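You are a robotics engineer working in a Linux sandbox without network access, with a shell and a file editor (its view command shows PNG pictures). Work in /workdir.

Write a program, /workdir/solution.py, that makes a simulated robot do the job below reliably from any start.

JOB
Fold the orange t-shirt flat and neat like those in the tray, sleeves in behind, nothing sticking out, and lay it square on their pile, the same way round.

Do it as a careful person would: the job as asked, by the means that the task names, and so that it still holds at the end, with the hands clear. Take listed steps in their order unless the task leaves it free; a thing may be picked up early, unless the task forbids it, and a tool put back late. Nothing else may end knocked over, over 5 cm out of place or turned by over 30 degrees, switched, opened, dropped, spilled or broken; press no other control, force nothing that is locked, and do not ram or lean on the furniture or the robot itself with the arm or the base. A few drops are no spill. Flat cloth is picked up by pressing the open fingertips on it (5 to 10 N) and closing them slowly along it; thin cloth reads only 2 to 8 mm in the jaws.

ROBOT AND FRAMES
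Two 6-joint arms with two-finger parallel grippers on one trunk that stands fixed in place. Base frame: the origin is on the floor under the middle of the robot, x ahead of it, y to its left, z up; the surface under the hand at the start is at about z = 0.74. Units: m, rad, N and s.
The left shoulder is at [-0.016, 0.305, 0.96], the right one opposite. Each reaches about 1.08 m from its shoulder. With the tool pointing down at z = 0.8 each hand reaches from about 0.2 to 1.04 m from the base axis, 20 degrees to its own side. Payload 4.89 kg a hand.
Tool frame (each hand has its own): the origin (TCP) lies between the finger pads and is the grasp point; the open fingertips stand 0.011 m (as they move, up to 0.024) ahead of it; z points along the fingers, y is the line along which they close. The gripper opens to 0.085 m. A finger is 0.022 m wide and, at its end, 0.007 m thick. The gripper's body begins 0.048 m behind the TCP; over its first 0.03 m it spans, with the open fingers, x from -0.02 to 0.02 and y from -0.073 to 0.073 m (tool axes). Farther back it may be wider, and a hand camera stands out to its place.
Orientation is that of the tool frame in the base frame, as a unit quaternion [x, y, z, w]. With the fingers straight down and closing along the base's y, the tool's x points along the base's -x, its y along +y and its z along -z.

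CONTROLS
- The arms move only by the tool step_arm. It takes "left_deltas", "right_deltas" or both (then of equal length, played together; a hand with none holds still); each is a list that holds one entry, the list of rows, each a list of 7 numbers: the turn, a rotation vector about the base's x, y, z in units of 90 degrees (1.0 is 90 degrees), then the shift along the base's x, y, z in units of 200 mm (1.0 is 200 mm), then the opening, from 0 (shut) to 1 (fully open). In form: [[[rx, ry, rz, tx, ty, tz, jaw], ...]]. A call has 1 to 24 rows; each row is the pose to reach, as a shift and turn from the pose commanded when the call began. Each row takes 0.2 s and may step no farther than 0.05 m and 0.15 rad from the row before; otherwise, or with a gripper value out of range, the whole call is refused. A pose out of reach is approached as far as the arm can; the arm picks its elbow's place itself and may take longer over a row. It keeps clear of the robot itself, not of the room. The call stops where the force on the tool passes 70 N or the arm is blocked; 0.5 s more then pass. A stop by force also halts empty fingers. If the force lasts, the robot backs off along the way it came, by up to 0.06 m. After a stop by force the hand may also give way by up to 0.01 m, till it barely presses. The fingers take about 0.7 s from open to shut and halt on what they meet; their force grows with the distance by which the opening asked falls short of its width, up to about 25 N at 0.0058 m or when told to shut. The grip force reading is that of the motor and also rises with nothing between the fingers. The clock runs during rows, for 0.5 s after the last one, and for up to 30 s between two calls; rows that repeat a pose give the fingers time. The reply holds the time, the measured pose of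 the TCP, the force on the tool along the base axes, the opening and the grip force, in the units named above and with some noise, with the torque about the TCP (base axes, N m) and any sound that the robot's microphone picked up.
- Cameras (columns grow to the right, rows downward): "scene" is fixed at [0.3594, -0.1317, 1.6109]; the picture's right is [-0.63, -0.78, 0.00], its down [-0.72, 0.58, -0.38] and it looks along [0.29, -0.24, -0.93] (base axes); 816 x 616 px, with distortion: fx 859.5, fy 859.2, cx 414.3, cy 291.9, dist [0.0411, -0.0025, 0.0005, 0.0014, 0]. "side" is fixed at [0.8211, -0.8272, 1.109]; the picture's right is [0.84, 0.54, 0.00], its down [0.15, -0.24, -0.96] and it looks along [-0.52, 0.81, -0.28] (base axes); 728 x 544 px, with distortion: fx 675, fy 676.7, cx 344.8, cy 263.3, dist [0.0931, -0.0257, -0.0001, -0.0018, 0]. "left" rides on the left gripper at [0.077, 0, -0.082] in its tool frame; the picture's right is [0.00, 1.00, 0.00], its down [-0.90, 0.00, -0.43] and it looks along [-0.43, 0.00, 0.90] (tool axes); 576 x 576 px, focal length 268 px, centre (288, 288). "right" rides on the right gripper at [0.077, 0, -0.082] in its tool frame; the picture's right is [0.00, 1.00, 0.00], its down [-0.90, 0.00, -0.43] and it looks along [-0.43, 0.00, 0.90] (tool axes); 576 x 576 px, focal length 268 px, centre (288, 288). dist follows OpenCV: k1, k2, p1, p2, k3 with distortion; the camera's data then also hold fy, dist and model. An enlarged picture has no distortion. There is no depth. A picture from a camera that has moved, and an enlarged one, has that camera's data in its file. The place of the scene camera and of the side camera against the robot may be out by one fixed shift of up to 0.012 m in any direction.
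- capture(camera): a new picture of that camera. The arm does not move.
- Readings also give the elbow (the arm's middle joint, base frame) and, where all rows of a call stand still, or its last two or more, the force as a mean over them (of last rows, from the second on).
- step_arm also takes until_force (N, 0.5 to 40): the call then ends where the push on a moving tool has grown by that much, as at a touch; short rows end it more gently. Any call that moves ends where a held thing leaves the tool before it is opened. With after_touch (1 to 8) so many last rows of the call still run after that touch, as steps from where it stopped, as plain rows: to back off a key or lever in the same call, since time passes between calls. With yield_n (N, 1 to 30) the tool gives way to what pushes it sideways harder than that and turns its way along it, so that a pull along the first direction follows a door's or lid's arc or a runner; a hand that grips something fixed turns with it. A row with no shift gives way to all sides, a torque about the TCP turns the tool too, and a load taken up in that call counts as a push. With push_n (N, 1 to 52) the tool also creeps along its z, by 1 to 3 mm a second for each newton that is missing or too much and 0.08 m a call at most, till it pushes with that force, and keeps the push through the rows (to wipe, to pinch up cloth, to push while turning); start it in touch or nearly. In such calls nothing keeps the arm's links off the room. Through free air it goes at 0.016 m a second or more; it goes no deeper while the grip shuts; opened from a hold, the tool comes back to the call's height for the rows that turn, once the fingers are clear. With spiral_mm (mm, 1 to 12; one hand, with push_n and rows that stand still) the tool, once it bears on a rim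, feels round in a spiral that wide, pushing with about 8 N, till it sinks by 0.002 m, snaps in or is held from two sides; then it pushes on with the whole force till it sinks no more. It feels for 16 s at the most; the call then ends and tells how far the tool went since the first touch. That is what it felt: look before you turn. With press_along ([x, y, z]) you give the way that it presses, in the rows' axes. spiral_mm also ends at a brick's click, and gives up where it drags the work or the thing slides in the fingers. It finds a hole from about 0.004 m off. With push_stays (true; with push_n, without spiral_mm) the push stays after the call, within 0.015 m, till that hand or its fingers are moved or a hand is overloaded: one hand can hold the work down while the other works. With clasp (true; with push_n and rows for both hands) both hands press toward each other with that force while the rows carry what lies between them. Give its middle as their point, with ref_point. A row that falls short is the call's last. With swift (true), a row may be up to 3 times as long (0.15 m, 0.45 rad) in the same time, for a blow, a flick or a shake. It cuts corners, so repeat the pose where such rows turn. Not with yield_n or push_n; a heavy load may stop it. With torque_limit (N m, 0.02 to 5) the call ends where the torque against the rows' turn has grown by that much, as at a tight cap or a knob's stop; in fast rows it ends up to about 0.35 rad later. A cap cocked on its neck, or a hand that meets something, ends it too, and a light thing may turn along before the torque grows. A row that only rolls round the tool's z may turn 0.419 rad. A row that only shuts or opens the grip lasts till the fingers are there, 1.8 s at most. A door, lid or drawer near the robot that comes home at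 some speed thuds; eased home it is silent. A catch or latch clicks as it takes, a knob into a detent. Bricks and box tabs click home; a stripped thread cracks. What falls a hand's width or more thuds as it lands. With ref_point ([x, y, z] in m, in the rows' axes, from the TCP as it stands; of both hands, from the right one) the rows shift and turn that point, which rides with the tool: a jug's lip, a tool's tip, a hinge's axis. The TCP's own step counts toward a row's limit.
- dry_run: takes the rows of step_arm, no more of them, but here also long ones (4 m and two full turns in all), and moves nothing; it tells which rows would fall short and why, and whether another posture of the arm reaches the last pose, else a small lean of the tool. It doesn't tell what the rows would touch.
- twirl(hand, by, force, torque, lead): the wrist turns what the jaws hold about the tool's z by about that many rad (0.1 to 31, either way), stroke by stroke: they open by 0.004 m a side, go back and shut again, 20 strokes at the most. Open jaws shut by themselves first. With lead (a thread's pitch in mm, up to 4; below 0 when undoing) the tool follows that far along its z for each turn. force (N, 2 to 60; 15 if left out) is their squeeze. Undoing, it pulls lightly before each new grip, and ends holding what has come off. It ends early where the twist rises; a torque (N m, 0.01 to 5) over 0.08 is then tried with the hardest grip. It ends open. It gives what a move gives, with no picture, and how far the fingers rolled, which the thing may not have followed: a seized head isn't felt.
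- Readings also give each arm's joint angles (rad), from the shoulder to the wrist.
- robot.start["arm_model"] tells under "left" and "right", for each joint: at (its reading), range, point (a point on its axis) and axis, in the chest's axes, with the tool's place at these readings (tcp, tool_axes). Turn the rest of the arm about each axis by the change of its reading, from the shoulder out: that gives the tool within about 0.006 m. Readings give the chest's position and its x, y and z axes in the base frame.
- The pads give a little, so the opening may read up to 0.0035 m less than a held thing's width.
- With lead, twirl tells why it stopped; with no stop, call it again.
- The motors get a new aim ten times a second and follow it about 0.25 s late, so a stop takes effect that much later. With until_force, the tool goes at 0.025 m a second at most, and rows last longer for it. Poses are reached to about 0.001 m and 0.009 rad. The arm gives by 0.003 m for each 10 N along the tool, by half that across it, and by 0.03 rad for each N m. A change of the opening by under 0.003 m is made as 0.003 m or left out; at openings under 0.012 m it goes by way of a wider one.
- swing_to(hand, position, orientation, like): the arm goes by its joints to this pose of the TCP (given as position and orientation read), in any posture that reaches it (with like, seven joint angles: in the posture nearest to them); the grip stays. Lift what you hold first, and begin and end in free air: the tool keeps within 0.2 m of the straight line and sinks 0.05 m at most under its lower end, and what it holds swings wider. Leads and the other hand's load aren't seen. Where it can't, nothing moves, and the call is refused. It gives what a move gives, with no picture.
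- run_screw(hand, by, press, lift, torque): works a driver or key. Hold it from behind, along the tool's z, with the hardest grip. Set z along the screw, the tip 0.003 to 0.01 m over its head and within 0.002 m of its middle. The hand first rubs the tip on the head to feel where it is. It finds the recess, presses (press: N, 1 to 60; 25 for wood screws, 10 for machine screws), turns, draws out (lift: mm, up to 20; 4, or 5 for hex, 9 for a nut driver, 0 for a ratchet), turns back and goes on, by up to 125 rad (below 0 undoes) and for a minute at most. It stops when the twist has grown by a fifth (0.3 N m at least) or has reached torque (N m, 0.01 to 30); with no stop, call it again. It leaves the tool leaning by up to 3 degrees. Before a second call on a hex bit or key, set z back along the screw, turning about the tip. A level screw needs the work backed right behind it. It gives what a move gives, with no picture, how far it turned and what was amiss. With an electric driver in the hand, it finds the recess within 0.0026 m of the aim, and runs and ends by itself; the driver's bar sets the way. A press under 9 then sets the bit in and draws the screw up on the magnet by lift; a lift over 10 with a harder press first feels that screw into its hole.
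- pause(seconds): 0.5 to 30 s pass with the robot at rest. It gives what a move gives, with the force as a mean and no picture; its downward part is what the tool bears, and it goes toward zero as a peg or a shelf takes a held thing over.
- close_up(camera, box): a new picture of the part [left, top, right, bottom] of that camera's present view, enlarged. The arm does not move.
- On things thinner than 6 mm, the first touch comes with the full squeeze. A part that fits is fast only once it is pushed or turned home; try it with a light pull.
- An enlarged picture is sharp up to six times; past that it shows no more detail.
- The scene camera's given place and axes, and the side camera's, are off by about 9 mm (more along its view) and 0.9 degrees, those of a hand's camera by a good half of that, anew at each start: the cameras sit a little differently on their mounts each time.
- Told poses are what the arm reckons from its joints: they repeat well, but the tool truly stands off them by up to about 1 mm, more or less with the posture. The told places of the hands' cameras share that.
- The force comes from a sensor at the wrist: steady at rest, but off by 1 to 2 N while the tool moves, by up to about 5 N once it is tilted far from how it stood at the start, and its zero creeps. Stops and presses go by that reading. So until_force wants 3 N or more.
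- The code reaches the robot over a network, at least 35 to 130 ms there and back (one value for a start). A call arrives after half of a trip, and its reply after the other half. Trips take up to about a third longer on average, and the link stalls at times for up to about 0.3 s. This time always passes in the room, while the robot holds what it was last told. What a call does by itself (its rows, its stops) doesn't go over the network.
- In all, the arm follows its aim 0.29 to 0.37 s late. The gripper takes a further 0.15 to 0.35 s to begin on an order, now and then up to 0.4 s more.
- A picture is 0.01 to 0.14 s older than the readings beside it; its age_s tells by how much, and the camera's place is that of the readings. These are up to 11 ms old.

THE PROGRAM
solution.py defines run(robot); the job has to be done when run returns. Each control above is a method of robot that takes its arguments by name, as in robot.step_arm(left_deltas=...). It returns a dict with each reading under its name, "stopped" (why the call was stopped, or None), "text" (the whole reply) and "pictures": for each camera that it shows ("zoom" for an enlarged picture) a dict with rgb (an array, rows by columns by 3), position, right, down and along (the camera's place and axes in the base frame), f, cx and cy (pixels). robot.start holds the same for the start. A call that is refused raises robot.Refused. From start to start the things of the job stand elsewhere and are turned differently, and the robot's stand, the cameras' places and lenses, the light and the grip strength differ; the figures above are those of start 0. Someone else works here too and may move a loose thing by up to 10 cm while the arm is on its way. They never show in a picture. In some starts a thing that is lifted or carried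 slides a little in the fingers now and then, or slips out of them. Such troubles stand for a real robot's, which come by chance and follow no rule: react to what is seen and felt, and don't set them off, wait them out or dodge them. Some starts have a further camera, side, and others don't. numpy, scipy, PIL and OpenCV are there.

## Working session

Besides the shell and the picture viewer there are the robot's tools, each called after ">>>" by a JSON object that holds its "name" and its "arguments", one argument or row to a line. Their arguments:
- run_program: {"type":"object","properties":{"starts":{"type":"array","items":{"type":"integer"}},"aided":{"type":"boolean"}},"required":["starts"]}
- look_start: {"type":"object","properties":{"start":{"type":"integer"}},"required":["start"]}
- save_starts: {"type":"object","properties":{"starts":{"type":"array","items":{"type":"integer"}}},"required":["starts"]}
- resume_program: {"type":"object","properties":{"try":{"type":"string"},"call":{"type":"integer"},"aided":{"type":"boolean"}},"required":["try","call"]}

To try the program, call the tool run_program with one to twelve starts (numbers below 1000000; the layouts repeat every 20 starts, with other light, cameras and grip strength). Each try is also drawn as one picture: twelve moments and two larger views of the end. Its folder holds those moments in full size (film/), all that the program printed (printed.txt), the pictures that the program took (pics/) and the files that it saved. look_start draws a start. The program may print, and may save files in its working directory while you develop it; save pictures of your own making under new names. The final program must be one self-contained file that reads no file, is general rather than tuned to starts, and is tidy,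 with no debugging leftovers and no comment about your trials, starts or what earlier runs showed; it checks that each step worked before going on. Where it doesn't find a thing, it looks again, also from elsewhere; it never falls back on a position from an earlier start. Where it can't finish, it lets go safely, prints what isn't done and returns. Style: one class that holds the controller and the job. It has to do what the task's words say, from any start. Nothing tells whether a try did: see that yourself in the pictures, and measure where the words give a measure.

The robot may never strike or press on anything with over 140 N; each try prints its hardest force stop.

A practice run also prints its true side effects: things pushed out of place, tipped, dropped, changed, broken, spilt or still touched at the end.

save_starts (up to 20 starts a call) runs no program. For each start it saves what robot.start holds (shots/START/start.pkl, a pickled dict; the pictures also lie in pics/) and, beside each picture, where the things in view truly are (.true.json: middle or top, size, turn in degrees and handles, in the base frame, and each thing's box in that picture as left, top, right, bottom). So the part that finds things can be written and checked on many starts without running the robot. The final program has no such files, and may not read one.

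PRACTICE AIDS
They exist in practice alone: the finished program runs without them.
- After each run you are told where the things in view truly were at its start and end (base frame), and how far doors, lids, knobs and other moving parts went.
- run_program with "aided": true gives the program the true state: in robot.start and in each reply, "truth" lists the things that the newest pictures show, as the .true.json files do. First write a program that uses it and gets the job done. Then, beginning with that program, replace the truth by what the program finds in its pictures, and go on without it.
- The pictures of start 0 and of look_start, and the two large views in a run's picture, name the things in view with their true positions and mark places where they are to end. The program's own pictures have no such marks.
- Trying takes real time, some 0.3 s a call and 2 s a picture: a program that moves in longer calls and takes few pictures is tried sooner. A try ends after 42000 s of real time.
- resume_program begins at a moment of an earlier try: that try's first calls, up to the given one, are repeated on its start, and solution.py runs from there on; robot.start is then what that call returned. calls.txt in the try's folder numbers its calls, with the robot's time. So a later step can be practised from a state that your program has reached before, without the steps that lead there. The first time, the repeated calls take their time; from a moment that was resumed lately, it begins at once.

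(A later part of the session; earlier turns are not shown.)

```bash
cd /workdir && cat src/a_head.py src/b_motion.py
```

```text
"""Spread a crumpled t-shirt, fold it, and lay it on the pile in the tray.

The right hand's camera does the looking.  Its pictures are warped onto a map of the table, where
the shirt is matched with its flat pattern.  The tub is slid aside to make room.  The shirt is hung
from two corners and laid out again until it lies flat and face up, then hung by its waist and laid
down in half, hem underneath.  The tray is slid within reach of both arms, and the shirt is hung by
one side and lowered onto the pile so that both sleeves turn in behind.  If it does not lie neatly
there it is taken off and folded anew.  Last, the tray and the tub are slid back to their places.
"""
import itertools

import cv2
import numpy as np
from scipy.optimize import least_squares
from scipy.spatial.transform import Rotation

HANDS = ("left", "right")
INWARD = {"left": -1.0, "right": 1.0}
OTHER = {"left": "right", "right": "left"}
QUARTER = np.pi / 2

# The arms (m).
UPPER_ARM, FOREARM, STRETCHED = 0.425, 0.392, 0.80
SIDE_STEP, WRIST, HAND = 0.134, 0.100, 0.266     # sideways offset, wrist link, wrist to fingertip
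FINGERTIP = 0.024                                # shut fingertips ahead of the TCP
TOO_NEAR, TOO_FAR = 0.31, 1.075                  # a fingertip's distance from its arm's base
TWIST = 2.85                                     # how far a hand may turn against its arm (rad)
ARM_GAP = 0.008                                  # the least room between the two arms
TUB_RIM = 0.085                                  # the height of the tub's walls
TRANSIT = 0.16                                   # fingertips this high pass over all that is on the table

# The map: rows run from far to near, columns from left to right.
CELL, FAR, LEFT, MAP_SIZE = 0.002, 1.35, 0.40, (850, 630)
ORANGE = 0.495                                   # the shirts are more vivid than this, the tray's wood less
BINS = 24                                        # directions that an edge is sorted into

# Half of the flat shirt, as (along from the hem, across from the middle).
HEM_AND_SIDE = [(0, 0), (0, 0.168), (0.27, 0.177)]
SLEEVE = [(0.27, 0.177), (0.255, 0.212), (0.335, 0.272), (0.42, 0.15)]
YOKE = [(0.42, 0.15), (0.462, 0.07), (0.475, 0.056), (0.464, 0.025), (0.464, 0)]
SEAMS = [[(0.016, 0), (0.016, 0.155)], [(0.285, 0.17), (0.325, 0.148), (0.37, 0.143), (0.41, 0.148)], [(0.449, 0), (0.452, 0.04)]]
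PRINT = [(0.34, 0.025), (0.315, 0), (0.365, 0), (0.282, 0.01), (0.282, 0.03), (0.282, 0.05)]
BEYOND = [(-0.03, 0), (-0.03, 0.2), (0.17, 0.21), (0.2, 0.29), (0.33, 0.32), (0.45, 0.29), (0.5, 0.17), (0.505, 0)]
BODY = [(0, 0.05), (0, 0.168), (0.09, 0.17), (0.18, 0.174), (0.26, 0.2), (0.34, 0.21), (0.42, 0.16), (0.475, 0.056),
        (0.38, 0.06), (0.24, 0.06), (0.1, 0.06)]  # points on the shirt with its sleeves drooping
EMBLEM, LETTERING = 0.34, 0.281                  # how far along the two parts of the print are
SHOULDER = 0.426                                 # how far along the upper end of a side fold is held
HALF_FOLD, SIDE_FOLD = 0.242, 0.1                # how far along the shirt is halved, and how far across its sides are turned under
PATS = [(-0.097, -0.078), (0.108, 0.058)]        # from the pile's middle: the corner and the collar's tip that folding leaves standing

# Where the shirt may be pinched: along, across, and the way that the fingers close.
GRIPS = {"hem": (0.018, 0.15, 0.8), "waist": (0.245, 0.148, 0.0), "cuff": (0.39, 0.2, 2.45), "shoulder": (0.416, 0.128, 2.05)}

# Pairs of grips that it may be hung by: whether they are on the same side, and how poorly that spreads it.
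HOLDS = [("hem", "hem", -1, 0.0), ("hem", "cuff", 1, 0.3), ("shoulder", "shoulder", -1, 0.4), ("hem", "shoulder", 1, 0.5),
         ("cuff", "cuff", -1, 0.5), ("waist", "waist", -1, 0.0)]


def heading(angle):
    return np.stack([np.cos(angle), np.sin(angle)], -1)


def bearing(vector):
    return np.arctan2(vector[..., 1], vector[..., 0])


def wrap(angle, period=2 * np.pi):
    return (angle + period / 2) % period - period / 2


def length_of(vector):
    return np.linalg.norm(vector, axis=-1)


def lack(amount, wanted):
    return np.maximum(0.0, wanted - amount)


def grid(*axes):
    return np.stack(np.meshgrid(*axes, indexing="ij"), -1).reshape(-1, len(axes))


def joined(xy, third):
    """Points with a height, or frames: points with an angle."""
    xy = np.asarray(xy, float)
    return np.concatenate([xy, np.broadcast_to(third, xy.shape[:-1])[..., None]], -1)


def placed(frame, points):
    """Points given as (along, across) in a frame (x, y, angle), as points on the table."""
    points = np.asarray(points, float)
    return frame[..., :2] + points[..., :1] * heading(frame[..., 2]) + points[..., 1:] * heading(frame[..., 2] + QUARTER)


def within(frame, points):
    """The reverse of placed."""
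    offset = np.asarray(points) - frame[..., :2]
    return np.stack([np.sum(offset * heading(frame[..., 2] + turn), -1) for turn in (0, QUARTER)], -1)


def shifted(frame, along=0.0, across=0.0, turn=0.0):
    return joined(placed(frame, (along, across)), frame[..., 2] + turn)


def between(right, left):
    """The frame midway between two points that points from the first to the second."""
    right, left = np.asarray(right), np.asarray(left)
    return joined((right + left) / 2, QUARTER + wrap(bearing(left - right) - QUARTER))


def abreast(frame, hold, h, lean=0.0, **rest):
    """A station with both hands on a frame that points from the right one to the left one, leaning to its left."""
    return {hand: dict(rest, xy=placed(frame, (-INWARD[hand] * hold["half"], 0)), h=h, yaw=frame[..., 2] + hold["twist"][hand],
                       lean=placed(frame * (0, 0, 1), (-INWARD[hand] * hold["splay"], lean))) for hand in HANDS}


def mirrored(half):
    return np.array(list(half) + [(u, -v) for u, v in reversed(half)])


def grip_of(name, side):
    """A grip on one side of the pattern, as (along, across, closing)."""
    return np.multiply(GRIPS[name], (1, side, side))


def rectangle(size):
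    return np.array([(1, 1), (1, -1), (-1, -1), (-1, 1)]) * size / 2


def box_gap(points, frame, size):
    """How far points lie outside a rectangle, or inside it if below 0."""
    beyond = abs(within(frame, points)) - size / 2
    return length_of(np.maximum(beyond, 0)) + np.minimum(beyond.max(-1), 0)


def refined(path, parts):
    """A path along the first axis, with each of its legs cut into so many parts."""
    legs = np.moveaxis(np.linspace(path[:-1], path[1:], parts, endpoint=False), 0, 1)
    return np.concatenate([legs.reshape(-1, *path.shape[1:]), path[-1:]])


def probes(line, sides=(1, -1), step=0.016):
    """Rows of (along, across, outward angle), evenly spaced on a line of the pattern."""
    rows = [(*point, bearing(np.subtract(b, a)) + QUARTER) for a, b in zip(line, line[1:])
            for point in np.linspace(a, b, 2 * max(1, round(length_of(np.subtract(b, a)) / step)) + 1)[1::2]]
    return np.vstack([np.multiply(rows, (1, side, side)) for side in sides])


def cells(points):
    """Map coordinates (column, row) of points on the table."""
    return (np.array([LEFT, FAR]) - np.asarray(points)[..., ::-1]) / CELL


def points_of(mask):
    return np.column_stack([FAR - rows * CELL, LEFT - columns * CELL])


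def drawn(polygon):
    mask = np.zeros(MAP_SIZE[::-1], np.uint8)
    return cv2.fillPoly(mask, [np.round(cells(polygon) * 8).astype(np.int32)], 1, shift=3) > 0


def disc(centre, radius):
    return drawn(centre + radius * heading(np.arange(0, 2 * np.pi, 0.2)))


def sampled(layer, points):
    index = np.clip(np.round(cells(points)).astype(int), 0, np.array(MAP_SIZE) - 1)
    return layer[index[..., 1], index[..., 0]]


def morphed(mask, operation, radius):
    size = 2 * max(1, round(radius / CELL)) + 1
    return cv2.morphologyEx(mask.astype(np.uint8), operation, cv2.getStructuringElement(cv2.MORPH_ELLIPSE, (size, size))) > 0


def rim_of(mask):
    return mask & ~morphed(mask, cv2.MORPH_ERODE, CELL)


def patches(mask):
    """The outlines of a mask's patches, the largest first."""
    outlines = cv2.findContours(mask.astype(np.uint8), cv2.RETR_EXTERNAL, cv2.CHAIN_APPROX_SIMPLE)[0]
    return sorted(outlines, key=cv2.contourArea, reverse=True)


def filled(outlines):
    return cv2.drawContours(np.zeros(MAP_SIZE[::-1], np.uint8), outlines, -1, 1, cv2.FILLED) > 0


def largest(mask):
    """The largest patch of a mask, with its holes filled."""
    return filled(patches(mask)[:1])


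def hulls(outlines):
    return filled([cv2.convexHull(outline) for outline in outlines])


def depth_in(mask):
    """Each cell's distance from the rim of a mask, negative outside."""
    inside, outside = (cv2.distanceTransform(m.astype(np.uint8), cv2.DIST_L2, 5) for m in (mask, ~mask))
    return np.clip((inside - outside) * CELL, -1, 1)


def area(mask):
    return np.count_nonzero(mask) * CELL ** 2


class ShirtFolder:
    """The controller and the job.

    A spot is a hand's pose: fingertips at xy and h over the table, turned by yaw, the wrist leaning
    along lean, opened to jaw.  A station gives a spot, or changes to it, for one hand or both.
    A step that goes wrong raises an error; the hands then let go and the job goes on from a new look.
    """

    def __init__(self, robot):
        self.robot = robot
        self.reading = start = robot.start
        self.table = 0.74
        self.shoulder = {hand: np.add(start["chest position"], start["arm_model"][hand]["point"][0]) for hand in HANDS}
        self.sent = {hand: self.measured(hand) for hand in HANDS}
        self.at = {hand: self.spot_of(hand) for hand in HANDS}
        self.middle = (self.at["left"]["xy"] + self.at["right"]["xy"]) / 2 + (0.15, -0.1)
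        self.mount = np.zeros(6)             # correction of the right camera's turn and place
        self.tint = None                     # the table's colour
        self.edge = self.room = None         # maps of the distance from the table's edge and from other things
        self.tray = self.tray_size = None    # the tray's frame and size
        self.tray_home = None                # where the tray belongs, while it is slid in
        self.tub = self.tub_size = None      # the tub's frame and size
        self.tub_home = None                 # where the tub belongs, while it is slid aside
        self.pile = self.pile_size = None    # the pile's frame within the tray's, and its size
        self.pile_top = 0.04
        self.plans = {}                      # the lays worth trying, by the grips held, the sense and whether they end face up
        self.history = []                    # how the shirt has been held so far
        self.ends = []                       # where the hands laid it down, if the last lay got that far
        self.in_half = False                 # whether it was last laid down by its waist
        self.troubles = 0                    # how many steps in a row have gone wrong

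    # ------------------------------------------------------------------ a model of the arms

    def reach(self, hand, xy, h):
        """The arm's bearing, and the outward tilt that the hand needs (below 0: has to spare)."""
        away = np.asarray(xy) - self.shoulder[hand][:2]
        distance = np.maximum(length_of(away), SIDE_STEP + 0.01)
        out, up = np.sqrt(distance ** 2 - SIDE_STEP ** 2), self.table + h - self.shoulder[hand][2]
        span, hand_span = np.hypot(out, up), np.hypot(WRIST, HAND)
        cosine = (span ** 2 + hand_span ** 2 - STRETCHED ** 2) / (2 * span * hand_span)
        tilt = np.arctan2(out, -up) - np.arccos(np.clip(cosine, -1, 1)) - np.arctan2(WRIST, HAND)
        return bearing(away) - INWARD[hand] * np.arcsin(SIDE_STEP / distance), tilt

    def spare(self, hand, xy, h):
        """How far a place lies inside an arm's reach."""
        distance = length_of(np.asarray(xy) - self.shoulder[hand][:2])
        return np.minimum(TOO_FAR - np.hypot(distance, self.table + h - self.shoulder[hand][2]), distance - TOO_NEAR)

    def tool_axes(self, hand, spot):
        """The tool's x and z at a spot, leaning no more and no less than the arm's reach allows."""
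        pan, tilt = self.reach(hand, spot["xy"], spot["h"])
        outward = np.sum(spot["lean"] * heading(pan), -1)
        least = np.minimum(0.0, (TOO_NEAR - length_of(spot["xy"] - self.shoulder[hand][:2])) / HAND)
        allowed = np.minimum(np.maximum(outward, least), -tilt - 0.2 * length_of(spot["lean"]))
        lean = spot["lean"] + heading(pan) * (allowed - outward)[..., None]
        angle, side = length_of(lean), heading(bearing(lean))
        back = -heading(np.clip(spot["yaw"], pan - TWIST, pan + TWIST))
        part = np.sum(back * side, -1)
        return (joined(back + side * (part * (np.cos(angle) - 1))[..., None], -part * np.sin(angle)),
                joined(-side * np.sin(angle)[..., None], -np.cos(angle)))

    def tool_pose(self, hand, spot):
        x, z = self.tool_axes(hand, spot)
        return joined(spot["xy"], self.table + spot["h"]) - FINGERTIP * z, Rotation.from_matrix(np.column_stack([x, np.cross(z, x), z]))

    def balls(self, hand, spot):
        """The arm at a spot as a chain of balls: their middles and radii.  The last two are the camera, with the hand either way round."""
        x, z = self.tool_axes(hand, spot)
        tip, shoulder = joined(spot["xy"], self.table + spot["h"]), self.shoulder[hand]
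        wrist = tip - HAND * z
        pan = self.reach(hand, wrist[..., :2], 0.0)[0]
        out, side = joined(heading(pan), 0.0), joined(heading(pan + QUARTER), 0.0)
        link, offset, y = np.cross(side, z), INWARD[hand] * SIDE_STEP * side, np.cross(z, x)
        link /= length_of(link)[..., None]
        knee = wrist + WRIST * link
        arm = knee - offset - shoulder
        span = np.minimum(length_of(arm), UPPER_ARM + FOREARM)
        rise = np.arctan2(arm[..., 2], np.sum(arm * out, -1)) + np.arccos(
            np.clip((span ** 2 + UPPER_ARM ** 2 - FOREARM ** 2) / (2 * span * UPPER_ARM), -1, 1))
        upper = UPPER_ARM * joined(np.cos(rise)[..., None] * heading(pan), np.sin(rise))
        elbow, bar = shoulder + upper, tip - 0.088 * z
        links = [(shoulder + 0.3 * offset, shoulder + offset + 0.1 * upper, 0.095, 2),
                 (shoulder + offset + 0.33 * upper, elbow + offset - 0.33 * upper, 0.056, 3),
                 (elbow + 0.65 * offset - 0.02 * upper, elbow + 1.2 * offset - 0.07 * upper, 0.088, 2),
                 (0.77 * elbow + 0.23 * (knee - offset), knee - offset, 0.048, 6), (knee - offset, knee + 0.015 * link, 0.053, 3),
                 (wrist + 0.05 * link, wrist - 0.03 * z, 0.043, 2), (wrist + 0.02 * z, tip - 0.12 * z, 0.045, 3),
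                 (bar - 0.047 * y, bar + 0.047 * y, 0.033, 2), (tip - 0.03 * z, tip, 0.03, 1),
                 (tip - 0.114 * z + 0.08 * x, tip - 0.114 * z - 0.08 * x, 0.028, 2)]
        return (np.concatenate([np.linspace(a, b, count, axis=-2, dtype=np.float32) for a, b, _, count in links], -2),
                np.concatenate([[radius] * count for _, _, radius, count in links], dtype=np.float32))

    @staticmethod
    def gaps(first, second, radii):
        """The least room between each ball of one arm and each of the other, along paths that run along the first axis."""
        second = np.swapaxes(second, -1, -2)
        squares = np.sum(first ** 2, -1, keepdims=True) + np.sum(second ** 2, -2, keepdims=True) - 2 * first @ second
        return np.sqrt(abs(squares).min(0)) - radii - radii[:, None] - ARM_GAP

    def tray_gap(self, points, tray):
        return box_gap(points, tray, self.tray_size)

    @staticmethod
    def path_of(spots, parts):
        """The way through some spots, as one spot that holds arrays."""
        shape = max((np.shape(spot["xy"]) for spot in spots), key=len)
        return {key: refined(np.array([np.broadcast_to(spot[key], size) for spot in spots], float), parts)
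                for key, size in (("xy", shape), ("lean", shape), ("h", shape[:-1]), ("yaw", shape[:-1]))}

    def rehearse(self, stations, tray, parts=1):
        """The least room (m) that stations leave the arms, and by how much to turn each hand for that.

        The hands come to them from above, and may work either way round.  The spots may hold arrays, to try many plans at once.
        """
        if stations[0][min(stations[0])]["h"] < TRANSIT:
            stations = [{hand: dict(spot, h=TRANSIT) for hand, spot in stations[0].items()}] + stations
        ways, chains = [], []
        for hand in stations[0]:
            path = self.path_of([station[hand] for station in stations], parts)
            twist = path["yaw"] - self.reach(hand, path["xy"], 0.0)[0]
            mean = (twist.max(0) + twist.min(0)) / 2
            turns = [wrap(mean, np.pi) - mean, wrap(wrap(mean, np.pi) + np.pi) - mean]
            path["yaw"] = path["yaw"] + turns[0]
            middles, radii = self.balls(hand, path)
            chains.append(middles)
            xy, height = middles[..., :2], middles[..., 2] - self.table
            free = np.hypot(np.maximum(sampled(self.room, xy), 0), np.maximum(height - 0.09, 0))
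            if tray is not None:
                free = np.minimum(free, np.hypot(np.maximum(self.tray_gap(xy, tray), 0), np.maximum(height - 0.03, 0)))
            free[..., -2:] = np.minimum(free, height)[..., -2:]
            tilt = np.arccos(-self.tool_axes(hand, path)[1][..., 2])
            room = np.minimum(self.spare(hand, path["xy"], path["h"]), 0.1 * (0.62 + 10 * np.maximum(path["h"], 0) - tilt))
            ways.append([(np.min([room, (free - radii)[..., used].min(-1), 0.1 * (TWIST + 0.1 - abs(twist + turn))], axis=(0, 1)), turn, used)
                         for turn, used in zip(turns, (np.delete(np.arange(len(radii)), unused) for unused in (-1, -2)))])
        gaps = self.gaps(chains[0], chains[-1], radii) + (0.0 if len(chains) == 2 else np.inf)
        rooms, turns = [], []
        for way in itertools.product(*ways):
            room = np.min([gaps[..., way[0][2][:, None], way[-1][2]].min((-2, -1))] + [one[0] for one in way], axis=0)
            rooms.append(np.minimum(room, 0.035) - 0.002 * sum(abs(wrap(one[1])) > 1 for one in way))
            turns.append([one[1] for one in way])
        return np.max(rooms, axis=0), dict(zip(stations[0], np.choose(np.argmax(rooms, axis=0), turns)))

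    def prepared(self, stations, tray):
        """Stations with each hand the better way round."""
        room, turns = self.rehearse(stations, tray, 3)
        if room < -0.012:
            raise RuntimeError("the arms have no room for the next move")
        return self.turned(stations, turns)

    @staticmethod
    def turned(stations, turns):
        return [{hand: dict(spot, yaw=spot["yaw"] + turns[hand]) for hand, spot in station.items()} for station in stations]

    # ------------------------------------------------------------------ moving

    def measured(self, hand):
        return np.array(self.reading[hand + "_position"]), Rotation.from_quat(self.reading[hand + "_orientation"])

    def spot_of(self, hand):
        """The spot where the readings put a hand."""
        (position, turn), width = self.measured(hand), self.reading[hand + "_width"]
        x, _, z = turn.as_matrix().T
        tip, upright = position + FINGERTIP * z, x + z * x[2] / (1 - z[2])
        pan = self.reach(hand, tip[:2], 0.0)[0]
        return dict(xy=tip[:2], h=tip[2] - self.table, yaw=pan + wrap(bearing(-upright) - pan),
                    lean=heading(bearing(-z)) * np.arccos(min(1.0, -z[2])), jaw=min(1.0, width / 0.085) * (width > 0.02))

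    def play(self, rows, **options):
        """Send rows of (position, turn, jaw) for one hand or both; returns why they were stopped, if they were."""
        for first in range(0, len(next(iter(rows.values()))), 24):
            part = {hand: poses[first:first + 24] for hand, poses in rows.items()}
            deltas = {hand + "_deltas": [[[*((turn * self.sent[hand][1].inv()).as_rotvec() / QUARTER).tolist(),
                                           *((position - self.sent[hand][0]) / 0.2).tolist(), float(jaw)]
                                          for position, turn, jaw in poses]] for hand, poses in part.items()}
            try:
                self.reading = self.robot.step_arm(**deltas, **options)
            except self.robot.Refused as refusal:
                raise RuntimeError("a move was refused: %s" % refusal)
            stopped = self.reading["stopped"]
            miss = max(length_of(poses[-1][0] - self.measured(hand)[0]) for hand, poses in part.items())
            if miss > 0.008 and not stopped and any("out of reach" in key for key in self.reading):
                raise RuntimeError("an arm fell short of its aim")
            for hand, poses in part.items():
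                self.sent[hand], self.at[hand]["jaw"] = poses[-1][:2], poses[-1][2]
                if stopped or "push_n" in options or miss > 0.008:
                    self.sent[hand], spot = self.measured(hand), self.spot_of(hand)
                    self.at[hand].update(xy=spot["xy"], h=spot["h"])
            if stopped:
                return stopped
        return None

    def move(self, stations, **options):
        """Go through stations.  Their spots may also give a speed and a least number of rows."""
        rows = {hand: [] for hand in stations[0]}
        pose = {hand: self.sent[hand] for hand in rows}
        for station in stations:
            pace = next(iter(station.values()))
            step, twist = 0.2 * pace.get("speed", 0.5), 0.135
            if step > 0.049:
                options["swift"], twist = True, min(3.5 * step, 0.4)
            lines = {}
            for hand, changes in station.items():
                old = self.at[hand]
                self.at[hand] = new = {key: np.asarray(changes.get(key, old[key]), float) for key in old}
                spots = [{key: old[key] + s * (new[key] - old[key]) for key in old} for s in np.linspace(0, 1, 17)]
                lines[hand] = [(*pose[hand], old["jaw"])] + [(*self.tool_pose(hand, s), s["jaw"]) for s in spots[1:]]
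                pose[hand] = lines[hand][-1][:2]
            effort = np.max([[max(length_of(b[0] - a[0]) / step, (b[1] * a[1].inv()).magnitude() / twist, 1e-3)
                              for a, b in zip(line, line[1:])] for line in lines.values()], axis=0)
            effort = np.append(0, np.cumsum(effort))
            count = max(pace.get("rows", 1), int(np.ceil(effort[-1])))
            for s in np.interp(np.arange(1, count + 1) / count * effort[-1], effort, np.arange(17)):
                i = min(int(s), 15)
                for hand, line in lines.items():
                    (p, r, j), (q, t, k) = line[i:i + 2]
                    turn = Rotation.from_rotvec((t * r.inv()).as_rotvec() * (s - i)) * r
                    rows[hand].append((p + (s - i) * (q - p), turn, np.clip(j + (s - i) * (k - j), 0, 1)))
        stopped = self.play(rows, **options)
        if stopped and "until_force" not in options:
            raise RuntimeError("a move was stopped: " + stopped)
        return stopped

    def go(self, hand, *spots, **options):
        return self.move([{hand: spot} for spot in spots], **options)

    def travel(self, hand, spot, *further):
        """Go to a spot, over all that is on the table and round the other arm, and on through further spots."""
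        start = dict(self.at[hand], h=max(self.at[hand]["h"], TRANSIT))
        via = {key: (start[key] + np.asarray(spot[key])) / 2 for key in start}
        detours = grid(*[np.arange(-3, 4) * 0.1] * 2, (-0.15, 0, 0.15, 0.3))
        detours = detours[via["h"] + detours[:, 2] > TRANSIT - 0.01]
        path = self.path_of([start, dict(via, xy=via["xy"] + detours[:, :2], h=via["h"] + detours[:, 2]), spot], 7)
        (mine, radii), (other, _) = self.balls(hand, path), self.balls(OTHER[hand], self.at[OTHER[hand]])
        room = self.gaps(mine[None, ..., :-1, :], other[:-1], radii[:-1]).min((-2, -1))
        strain = lack(room, 0.04) + 3 * lack(room, 0.01) + lack(self.spare(hand, path["xy"], path["h"]), -0.02)
        detour = detours[np.argmin(length_of(detours) + 20 * strain.sum(0))]
        first = [dict(h=TRANSIT, speed=0.24)] if self.at[hand]["h"] < TRANSIT - 0.01 else []
        if detour.any():
            first.append(dict(via, xy=via["xy"] + detour[:2], h=via["h"] + detour[2], speed=0.5))
        self.go(hand, *first, spot, *further)

    def park(self, hand="left"):
        """Take a hand out of the other one's way."""
        xy = self.shoulder[hand][:2] + ((0.42, 0.0) if hand == "left" else (0.38, -0.28))
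        if length_of(self.at[hand]["xy"] - xy) > 0.01:
            self.travel(hand, dict(xy=xy, h=0.4, yaw=-0.3, jaw=1, lean=(0, 0), speed=0.6))

    def levelled(self, hand, spot):
        """A spot that leans, where the arm's reach calls for it, only in the way that keeps both fingertips level."""
        pan, tilt = self.reach(hand, spot["xy"], 0.0)
        share = np.cos(spot["yaw"] - pan)
        lean = -np.sign(share) * np.minimum(1.3, (tilt + 0.02) / np.maximum(abs(share) - 0.2, 0.05))
        return dict(spot, lean=np.where((tilt > -0.02)[..., None], heading(spot["yaw"]) * lean[..., None], spot["lean"]))

    def spot_for(self, hand, grip):
        """The spot for a grip (x, y, closing), with the fingers closing as nearly that way as the arm's reach allows."""
        pan, tilt = self.reach(hand, grip[..., :2], 0.0)
        twist = wrap(grip[..., 2] - QUARTER - pan, np.pi)
        yaw = pan + np.where(tilt > -0.02, np.clip(twist, -0.35, 0.35), twist)
        return self.levelled(hand, dict(xy=grip[..., :2], h=0.0, yaw=yaw, jaw=0.45, lean=np.zeros(2)))

    def pinch(self, spots, view=None, least=0.001):
        """Press the open fingertips on the cloth, close them, and check that they hold at least so much of it."""
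        for hand in sorted(spots, reverse=True):
            self.travel(hand, dict(spots[hand], h=spots[hand]["h"] + TRANSIT, speed=0.5))
            if hand == "right" and view:
                self.confirm(view, spots[hand]["xy"])
        self.move([{hand: dict(h=spot["h"] + 0.11, speed=0.2) for hand, spot in spots.items()}])
        self.move([{hand: dict(h=spot["h"] + 0.003 + 0.011 * length_of(spot["lean"]), speed=0.1) for hand, spot in spots.items()}],
                  until_force=6)
        if max(self.at[hand]["h"] - spot["h"] for hand, spot in spots.items()) > 0.05:
            raise RuntimeError("something is in the way of the hands")
        jaws = [1, 1, 1, 1, 0.85, 0.7, 0.55, 0.4, 0.2, 0, 0]
        for _ in range(3):
            rows = {hand: [(self.sent[hand][0] + joined(0.0012 * (i % 2) * heading(spot["yaw"]), 0.0), self.sent[hand][1], spot["jaw"] * jaw)
                           for i, jaw in enumerate(jaws)] for hand, spot in spots.items()}
            if not self.play(rows, push_n=8, press_along=[0, 0, -1]):
                break
            jaws = [0, 0]
        self.check_hold(spots, least)

    def check_hold(self, hands, least=0.001):
        for hand in hands:
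            if self.reading[hand + "_width"] < least:
                raise RuntimeError("the %s hand holds too little cloth" % hand)

    def release(self, hands):
        """Open the hands where they are and lift them off the cloth."""
        self.move([{hand: dict(jaw=0.45, h=max(self.at[hand]["h"] + rise, least), rows=rows, speed=0.24) for hand in hands}
                   for rise, least, rows in ((0.004, 0, 3), (0.008, 0, 2), (0.02, TRANSIT, 1))])

    def touch(self, xy):
        """Feel how high something is with the right hand's shut fingertips."""
        self.travel("right", dict(xy=xy, h=TRANSIT, yaw=0, jaw=0, lean=(0, 0)), dict(h=0.11, speed=0.24))
        if self.go("right", dict(h=-0.03, speed=0.1), until_force=4):
            first = float(self.at["right"]["h"])
            self.go("right", dict(h=first + 0.008, speed=0.1))
            if self.go("right", dict(h=first - 0.012, speed=0.015), until_force=3):
                height = float(self.at["right"]["h"])
                self.go("right", dict(h=TRANSIT, speed=0.24), dict(jaw=1.0))
                return height
        raise RuntimeError("nothing was felt under the hand")
```

```bash
cd /workdir && cat src/c_vision.py
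```

```text
    # ------------------------------------------------------------------ seeing the table

    def photo(self, xy, height=0.55, yaw=0.0):
        """A picture from the right hand, with the point xy in the middle of what the fingers leave free."""
        spot, base = dict(xy=np.asarray(xy), h=height, yaw=yaw, jaw=1.0, lean=np.zeros(2)), self.shoulder["right"][:2]
        for _ in range(12):
            position, turn = self.tool_pose("right", spot)
            eye, ray = position + turn.apply([0.077, 0, -0.082]), turn.apply([-0.12, 0, 1])
            spot["xy"] = spot["xy"] + 0.35 * (xy - (eye + ray * (self.table - eye[2]) / ray[2])[:2])
        spot["xy"] = base + heading(bearing(spot["xy"] - base)) * np.clip(length_of(spot["xy"] - base), TOO_NEAR + 0.02, 0.95)
        self.travel("right", dict(spot, speed=0.6), dict(rows=1))
        return self.snap()

    def snap(self):
        return self.robot.capture(camera="right")["pictures"]["right"]

    @staticmethod
    def camera(picture, mount):
        axes = np.column_stack([picture["right"], picture["down"], picture["along"]])
        return picture["position"] + axes @ mount[3:], axes @ Rotation.from_rotvec(mount[:3]).as_matrix()

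    def flatten(self, picture, h=0.003):
        """A picture warped onto the map at height h: what is seen, its brightness, and colour ratios taken against the table's."""
        eye, axes = self.camera(picture, self.mount)
        lens = [[picture["f"], 0, picture["cx"] - 0.5], [0, picture["f"], picture["cy"] - 0.5], [0, 0, 1]]
        warp = lens @ axes.T @ [[0, -CELL, FAR - eye[0]], [-CELL, 0, LEFT - eye[1]], [0, 0, self.table + h - eye[2]]]
        free = np.zeros(picture["rgb"].shape[:2], np.float32)
        free[2:320, 2:-2] = 1
        free[320:470, 205:-205] = self.at["right"]["jaw"] > 0.9
        layers = np.dstack([cv2.GaussianBlur(picture["rgb"].astype(np.float32), (0, 0), 0.6), free])
        flat = cv2.warpPerspective(layers, warp, MAP_SIZE, flags=cv2.INTER_LINEAR | cv2.WARP_INVERSE_MAP)
        red, green, blue = np.moveaxis(np.log(flat[..., :3] + 4), -1, 0)
        seen, tint = flat[..., 3] > 0.99, np.zeros(2) if self.tint is None else self.tint
        warm, yellow = (red - green - tint[0]) * seen, (green - blue - tint[1]) * seen
        vivid = (warm + yellow) / 2 + 0.185 * (flat[..., 0] / 255) ** 3     # glare pales both the cloth and the tray's wood
        return dict(seen=seen, light=green, warm=warm, yellow=yellow, vivid=vivid)

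    def learn_tint(self, picture):
        """Take the commonest colour under the camera for the table's."""
        view = self.flatten(picture)
        near = view["seen"] & disc(self.middle, 0.25)
        colours = np.column_stack([view["warm"][near], view["yellow"][near]])
        tint = np.median(colours, axis=0)
        for radius in (0.15, 0.08, 0.05):
            tint = np.median(colours[length_of(colours - tint) < radius], axis=0)
        self.tint = tint

    @staticmethod
    def wood(view):
        return (view["warm"] > 0) & (view["yellow"] > 0.14) & (view["vivid"] < ORANGE)

    @staticmethod
    def bare(view):
        return view["seen"] & (abs(view["warm"]) < 0.055) & (abs(view["yellow"]) < 0.09)

    def tub_in(self, picture):
        """The blue tub's footprint: where it shows both at the table's height and at its rim's."""
        foot, rim = (self.flatten(picture, h)["yellow"] < -0.15 for h in (0.0, TUB_RIM))
        return hulls(patches(morphed(foot & rim & (self.edge > -0.05), cv2.MORPH_OPEN, 0.008))[:1])

    def tray_mask(self, margin):
        return drawn(placed(self.tray, rectangle(self.tray_size + 2 * margin)))

    def survey(self):
        """Map the table's edge, the tray and the other things on the table; returns the cloth beside the tray."""
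        bare, wood, cloth = (np.zeros(MAP_SIZE[::-1], bool) for _ in range(3))
        pictures = [self.photo(self.middle + shift) for shift in ((0, 0), (0, -0.35), (0.2, -0.5), (0.15, 0), (0.05, 0.3))]
        if self.tint is None:
            self.learn_tint(pictures[0])
        for view in map(self.flatten, pictures):
            bare |= morphed(morphed(self.bare(view), cv2.MORPH_CLOSE, 0.002), cv2.MORPH_OPEN, 0.008)
            wood |= morphed(self.wood(view), cv2.MORPH_OPEN, 0.004)
            cloth |= view["vivid"] > ORANGE - 0.05
        if self.edge is None:
            patch = points_of(largest(morphed(bare, cv2.MORPH_OPEN, 0.02)))
            if len(patch) * CELL ** 2 < 0.3:
                self.tint = None
                raise RuntimeError("the table was not found")
            self.edge = depth_in(drawn(cv2.boxPoints(cv2.minAreaRect(patch.astype(np.float32)))))
        top = self.edge > 0
        if self.tray is None:
            self.tray, self.tray_size = self.box(hulls(patches(morphed(wood & top & ~bare, cv2.MORPH_CLOSE, 0.02))[:1]), 0.0, "tray")
        self.fit_tray(min(pictures, key=lambda picture: length_of(picture["position"][:2] - self.tray[:2])))
        tub = max(map(self.tub_in, pictures), key=area)
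        if area(tub) > 0.03:
            self.tub, self.tub_size = self.box(tub, 0.0, "tub")
        cloth = largest(cloth & top & ~bare & ~self.tray_mask(0.008))
        things = morphed(top & ~bare & ~self.tray_mask(0.02) & ~morphed(cloth, cv2.MORPH_DILATE, 0.008), cv2.MORPH_OPEN, 0.025)
        if self.room is not None:
            things |= (self.room < -0.01) & cloth
        self.room = -depth_in(hulls([patch for patch in patches(things) if cv2.contourArea(patch) * CELL ** 2 > 0.01])) - 0.01
        return cloth

    @staticmethod
    def box(mask, toward, name):
        """The box whose sides best follow a thing's outline: a frame at its middle, about along toward, and its two sizes."""
        if area(mask) < 0.03:
            raise RuntimeError("the %s was not found" % name)
        outline = points_of(rim_of(mask))
        centre, size, angle = cv2.minAreaRect(outline.astype(np.float32))
        quarters = int(np.round(wrap(toward - np.radians(angle)) / QUARTER))
        guess = [*centre, toward + wrap(np.radians(angle) - toward, QUARTER), *(size[::-1] if quarters % 2 else size)]
        fit = least_squares(lambda box: box_gap(outline, box[:3], box[3:]), guess, loss="soft_l1", f_scale=0.002)
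        return fit.x[:3], fit.x[3:] + CELL

    def fit_tray(self, picture):
        """Follow the tray by where its wood meets the table, as cloth may hide a part of it; True if enough of it shows."""
        view = self.flatten(picture, 0.012)
        beside = morphed(view["seen"] & (view["yellow"] < 0.09), cv2.MORPH_OPEN, 0.004)
        wood = morphed(morphed(self.wood(view), cv2.MORPH_CLOSE, 0.004), cv2.MORPH_OPEN, 0.004)
        outline = points_of(rim_of(wood) & morphed(beside, cv2.MORPH_DILATE, 0.006) & disc(self.tray[:2], 0.34))
        box = np.append(self.tray, self.tray_size)
        for scale, stiffness in ((0.04, 300), (0.012, 100), (0.003, 10)):
            def misses(box):
                return np.append(box_gap(outline, box[:3], box[3:] - CELL), np.tile(box[3:] - self.tray_size, stiffness))
            box = least_squares(misses, box, loss="cauchy", f_scale=scale).x
        trusted = np.count_nonzero(abs(box_gap(outline, box[:3], box[3:])) < 0.005) * CELL > 1.05 * self.tray_size.sum()
        if trusted:
            self.tray, self.tray_size = box[:3], box[3:]
        return trusted

    def find_tray(self):
        """Look at the tray from straight above; returns the picture."""
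        for height in (0.42, 0.46, 0.52):
            expected = self.tray[:2]
            picture = self.photo(expected + (0.03, 0), height)
            if self.fit_tray(picture) and length_of(self.tray[:2] - expected) < 0.04:
                return picture
        raise RuntimeError("the tray was not seen well enough")

    def find_tub(self):
        for height in (0.4, 0.45, 0.5):
            expected = self.tub[:2]
            self.tub, self.tub_size = self.box(self.tub_in(self.photo(expected - (0.1, 0), height)), self.tub[2], "tub")
            if length_of(self.tub[:2] - expected) < 0.04:
                break

    def pile_in(self, view):
        """The outline of the pile, without any cloth that lies beside the tray."""
        middle = self.tray_mask(-0.04)
        orange = view["vivid"] > np.clip(np.median(view["vivid"][middle]) - 0.05, 0.4, ORANGE)
        orange = morphed(morphed(orange, cv2.MORPH_CLOSE, 0.002) & self.tray_mask(0.06), cv2.MORPH_OPEN, 0.004)
        return largest(morphed(filled([patch for patch in patches(orange) if np.any(filled([patch]) & middle)]), cv2.MORPH_CLOSE, 0.02))

    def calibrate(self):
        """Sight the pile's emblem from many poses, to find the camera's true mount."""
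        centre, sightings = self.tray[:2], []
        pan = self.reach("right", centre, 0.0)[0]
        for height, yaw, shift in ((0.45, 0, (0, 0)), (0.45, 1.5, (0.1, 0.1)), (0.2, 2.6, (0, 0)), (0.2, 0.5, (0, 0)),
                                   (0.2, -1.5, (0, 0)), (0.4, -2.6, (0.08, 0)), (0.35, -1.2, (0.15, 0)), (0.35, 0.3, (0, 0.18)),
                                   (0.35, 0, (0.05, -0.15))):
            picture = self.photo(centre + shift, height, pan + yaw)
            view = self.flatten(picture, self.pile_top)
            emblem = self.emblem_in(self.print_in(view, hulls(patches(self.pile_in(view)))))
            if area(emblem) > 0.002 and not np.any(morphed(emblem, cv2.MORPH_DILATE, 0.01) & ~view["seen"]):
                eye, axes = self.camera(picture, self.mount)
                ray = (joined(points_of(emblem).mean(0), self.table + self.pile_top) - eye) @ axes
                sightings.append((picture, ray[:2] / ray[2]))
        if len(sightings) < 6:
            raise RuntimeError("the pile was not seen well enough")

        def misses(guess):
            cameras = [self.camera(picture, guess[:6]) for picture, _ in sightings]
            rays = np.array([(joined(guess[6:], self.table + self.pile_top) - eye) @ axes for eye, axes in cameras])
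            errors = rays[:, :2] / rays[:, 2:] - [ray for _, ray in sightings]
            return np.append(errors / 0.0015, guess[:6] / np.repeat([0.008, 0.005], 3))

        fit = least_squares(misses, [*self.mount, *centre], loss="soft_l1", x_scale=0.01)
        if np.percentile(abs(fit.fun[:-6]), 90) > 5:
            raise RuntimeError("the pile moved while it was sighted")
        self.mount = fit.x[:6]

    def find_pile(self):
        """Measure where the pile lies in the tray; returns its frame, at its middle and pointing to the collar."""
        view = self.flatten(self.find_tray(), self.pile_top)
        pile = self.pile_in(view)
        shirt = self.print_frame(view, pile)
        if shirt is None:
            raise RuntimeError("the pile was not found")
        frame, self.pile_size = self.box(pile, shirt[2], "pile")
        self.pile = joined(within(self.tray, frame[:2]), (frame[2] + shirt[2]) / 2 - self.tray[2])
        return shifted(self.tray, *self.pile)

    # ------------------------------------------------------------------ seeing the shirt

    def cloth_in(self, view):
        """The shirt's outline in a view."""
        usable = view["seen"] & (self.edge > -0.05) & ~self.tray_mask(0.008)
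        return largest(morphed(usable & (view["vivid"] > 0.27) & (view["yellow"] > 0.15), cv2.MORPH_CLOSE, 0.003))

    def look(self, cloth, height=0.55, h=0.003):
        """Look at the shirt, which is thought to cover a patch, and move on until all of it is in the picture."""
        for _ in range(3):
            if area(cloth) < 0.008:
                break
            points = points_of(cloth)
            view = self.flatten(self.photo((points.min(0) + points.max(0)) / 2, height), h)
            view["cloth"] = cloth = self.cloth_in(view)
            if not np.any(morphed(cloth, cv2.MORPH_DILATE, 0.006) & ~view["seen"]):
                break
            height += 0.03
        if area(cloth) < 0.008:
            raise RuntimeError("the shirt was not found on the table")
        return dict(view, points=points_of(cloth), h=h)

    def confirm(self, view, xy):
        """Check, from over a grip, that the shirt still lies as it did in a view."""
        now = self.flatten(self.snap(), view["h"])
        cloth = self.cloth_in(now)
        gone = morphed(view["cloth"] & ~cloth & now["seen"] & disc(xy, 0.15), cv2.MORPH_OPEN, 0.012)
        if area(gone) > 0.25 * area(view["cloth"] & now["seen"] & disc(xy, 0.15)) or not np.any(cloth & disc(xy, 0.006)):
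            raise RuntimeError("the shirt has moved")

    @staticmethod
    def print_in(view, cloth):
        """The white print on a patch of cloth."""
        inner = morphed(cloth, cv2.MORPH_ERODE, 0.005)
        return inner & (view["vivid"] < 0.72 * np.percentile(view["vivid"][inner], 30)) if inner.any() else inner

    @staticmethod
    def emblem_in(white):
        return largest(morphed(filled(patches(white)), cv2.MORPH_OPEN, 0.02))

    def print_frame(self, view, cloth):
        """The shirt's frame as its print tells it, or None unless the lettering and half of the emblem show."""
        white = self.print_in(view, cloth)
        emblem = self.emblem_in(white)
        if area(emblem) < 0.002:
            return None
        centre = points_of(emblem).mean(0)
        letters = points_of(white & disc(centre, 0.1) & ~morphed(emblem, cv2.MORPH_DILATE, 0.008))
        if len(letters) < 100:
            return None
        frame = joined(centre, bearing(centre - np.median(letters, axis=0)))
        for _ in range(3):
            local = within(frame, letters) + (EMBLEM - LETTERING, 0)
            local = local[abs(local[:, 0]) < 0.022]
            if len(local) < 50 or np.ptp(local[:, 1]) < 0.1:
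                return None
            slope, along = np.polyfit(local[:, 1], local[:, 0], 1)
            frame = shifted(frame, along, 0, -np.arctan(slope))
        return shifted(frame, -EMBLEM)

    def evidence(self, view):
        """How well each place round the shirt suits each kind of probe, by the probe's direction, on a grid of double cells."""
        square = view["points"].mean(0) + grid(*[np.arange(-300, 300) * CELL] * 2).reshape(600, 600, 2)
        cloth, light = sampled(view["cloth"], square), sampled(view["light"], square)
        white = sampled(morphed(self.print_in(view, view["cloth"]), cv2.MORPH_OPEN, 0.002), square)
        soft = cv2.GaussianBlur(cloth.astype(np.float32), (0, 0), 3)
        outward = np.arctan2(*np.gradient(-soft)[::-1])
        rim = rim_of(cloth) & (sampled(self.edge, square) > 0.006)
        inner = morphed(cloth, cv2.MORPH_ERODE, 0.008) & ~morphed(white, cv2.MORPH_DILATE, 0.008)

        def near(mask, sigma):
            distance = cv2.distanceTransform((~mask).astype(np.uint8), cv2.DIST_L2, 3)[::2, ::2]
            return np.exp(-(np.minimum(distance, 50) * CELL / sigma) ** 2 / 2)

        angles, dips = np.arange(BINS) * 2 * np.pi / BINS, []
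        for angle in angles[:BINS // 2]:
            across, along = within(np.array([0, 0, angle]), grid(*[np.arange(-12, 13)] * 2)).T.reshape(2, 25, 25)
            bands = [np.exp(-((across - shift) / 0.8) ** 2 / 2 - (along / 5) ** 2 / 2) for shift in (-2.5, 0, 2.5)]
            before, on, after = (cv2.filter2D(light, -1, band / band.sum()) for band in bands)
            dips.append(np.minimum(before, after) - on)
        least = np.maximum(3 * np.median(abs(np.array(dips)[:, inner])), 0.8 * np.max(dips, axis=0))
        return dict(rim=[near(rim & (abs(wrap(outward - angle)) < 0.3), 0.009) for angle in angles],
                    seam=[near(inner & (dip >= least), 0.007) for dip in dips] * 2,
                    white=[near(white, 0.008)] * BINS, cloth=[soft[::2, ::2]] * BINS, corner=square[0, 0])

    @staticmethod
    def match(evidence, kind, rows, frame, steps):
        """The summed evidence for probes of the pattern, for a frame shifted by up to so many grid steps each way."""
        middles = np.round((placed(frame, rows[:, :2]) - evidence["corner"]) / (2 * CELL)).astype(int)
        turns = np.round((rows[:, 2] + frame[2]) * BINS / (2 * np.pi)).astype(int) % BINS
        return sum(evidence[kind][turn][i - steps:i + steps + 1, j - steps:j + steps + 1]
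                   for (i, j), turn in zip(np.clip(middles, steps, 299 - steps), turns))

    @staticmethod
    def peak(scores):
        """The best of the scores that match gives, and the shift that it stands for."""
        return scores.max(), (np.array(np.unravel_index(scores.argmax(), scores.shape)) - len(scores) // 2) * 2 * CELL

    def fit_shirt(self, view):
        """Add to a view the frame (at the hem's middle, pointing to the collar) where the pattern fits best, and its score."""
        view["evidence"] = evidence = self.evidence(view)
        kinds = [("rim", probes(HEM_AND_SIDE), 1.0), ("rim", probes(SLEEVE), 0.5), ("rim", probes(YOKE), 1.3),
                 ("seam", np.vstack([probes(seam) for seam in SEAMS]), 0.9), ("white", joined(mirrored(PRINT), 0.0), 1.2),
                 ("cloth", probes(BEYOND, step=0.025), -1.5)]

        def fitted(frame, steps):
            score, shift = self.peak(sum(weight * self.match(evidence, kind, rows, frame, steps) for kind, rows, weight in kinds))
            return score, frame + joined(shift, 0.0)

        fits = [fitted(shifted(joined(view["points"].mean(0), angle), -0.25), 40) for angle in np.radians(np.arange(0, 360, 3))]
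        middle = shifted(max(fits, key=lambda fit: fit[0])[1], 0.25)
        fits = [fitted(shifted(middle + (0, 0, turn), -0.25), 3) for turn in np.radians(np.arange(-2, 2.1, 0.5))]
        view["score"], view["frame"] = max(fits, key=lambda fit: fit[0])

    def corners(self, view):
        """The shirt's corners that lie open to be pinched, by name and side: the grip, and how doubtful it is."""
        frame, found = view["frame"], {}
        local = within(frame, view["points"])
        for side in (1, -1):
            for name, line in (("hem", [(0, 0.07), (0, 0.168), (0.1, 0.171)]), ("shoulder", YOKE[:4])):
                rows = probes(line, [side], 0.008)
                strayed = length_of(grid(*[np.arange(-7, 8) * 2 * CELL] * 2)).reshape(15, 15)
                score, shift = self.peak(self.match(view["evidence"], "rim", rows, frame, 7) / len(rows) - 5 * strayed)
                if score > 0.55 and (name == "hem" or view["score"] > 42):
                    found[name, side] = shifted(frame, *grip_of(name, side)) + joined(shift, 0.0), 3 * (1 - score)
            sleeve = local[(side * local[:, 1] > 0.15) & (local[:, 0] > 0.2)]
            if len(sleeve):
                grip, blunt = self.tip(view["points"], placed(frame, sleeve[np.argmax(sleeve @ heading(side * 0.9))]))
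                if blunt < 0.4 and length_of(within(frame, grip[:2]) - (0.36, side * 0.23)) < 0.1:
                    found["cuff", side] = grip, 3 * lack(0.25, blunt)
        depth = depth_in(view["cloth"])
        return {key: (grip, doubt) for key, (grip, doubt) in found.items() if sampled(depth, grip[:2]) > 0.003}

    @staticmethod
    def tip(points, end):
        """The grip for the tip of cloth that ends at a point, and how blunt that tip is."""
        near = points[length_of(points - end) < 0.05]
        way = bearing(end - near.mean(0))
        return shifted(joined(end, way), -0.025, 0, QUARTER), len(near) * CELL ** 2 / (np.pi * 0.05 ** 2)
```

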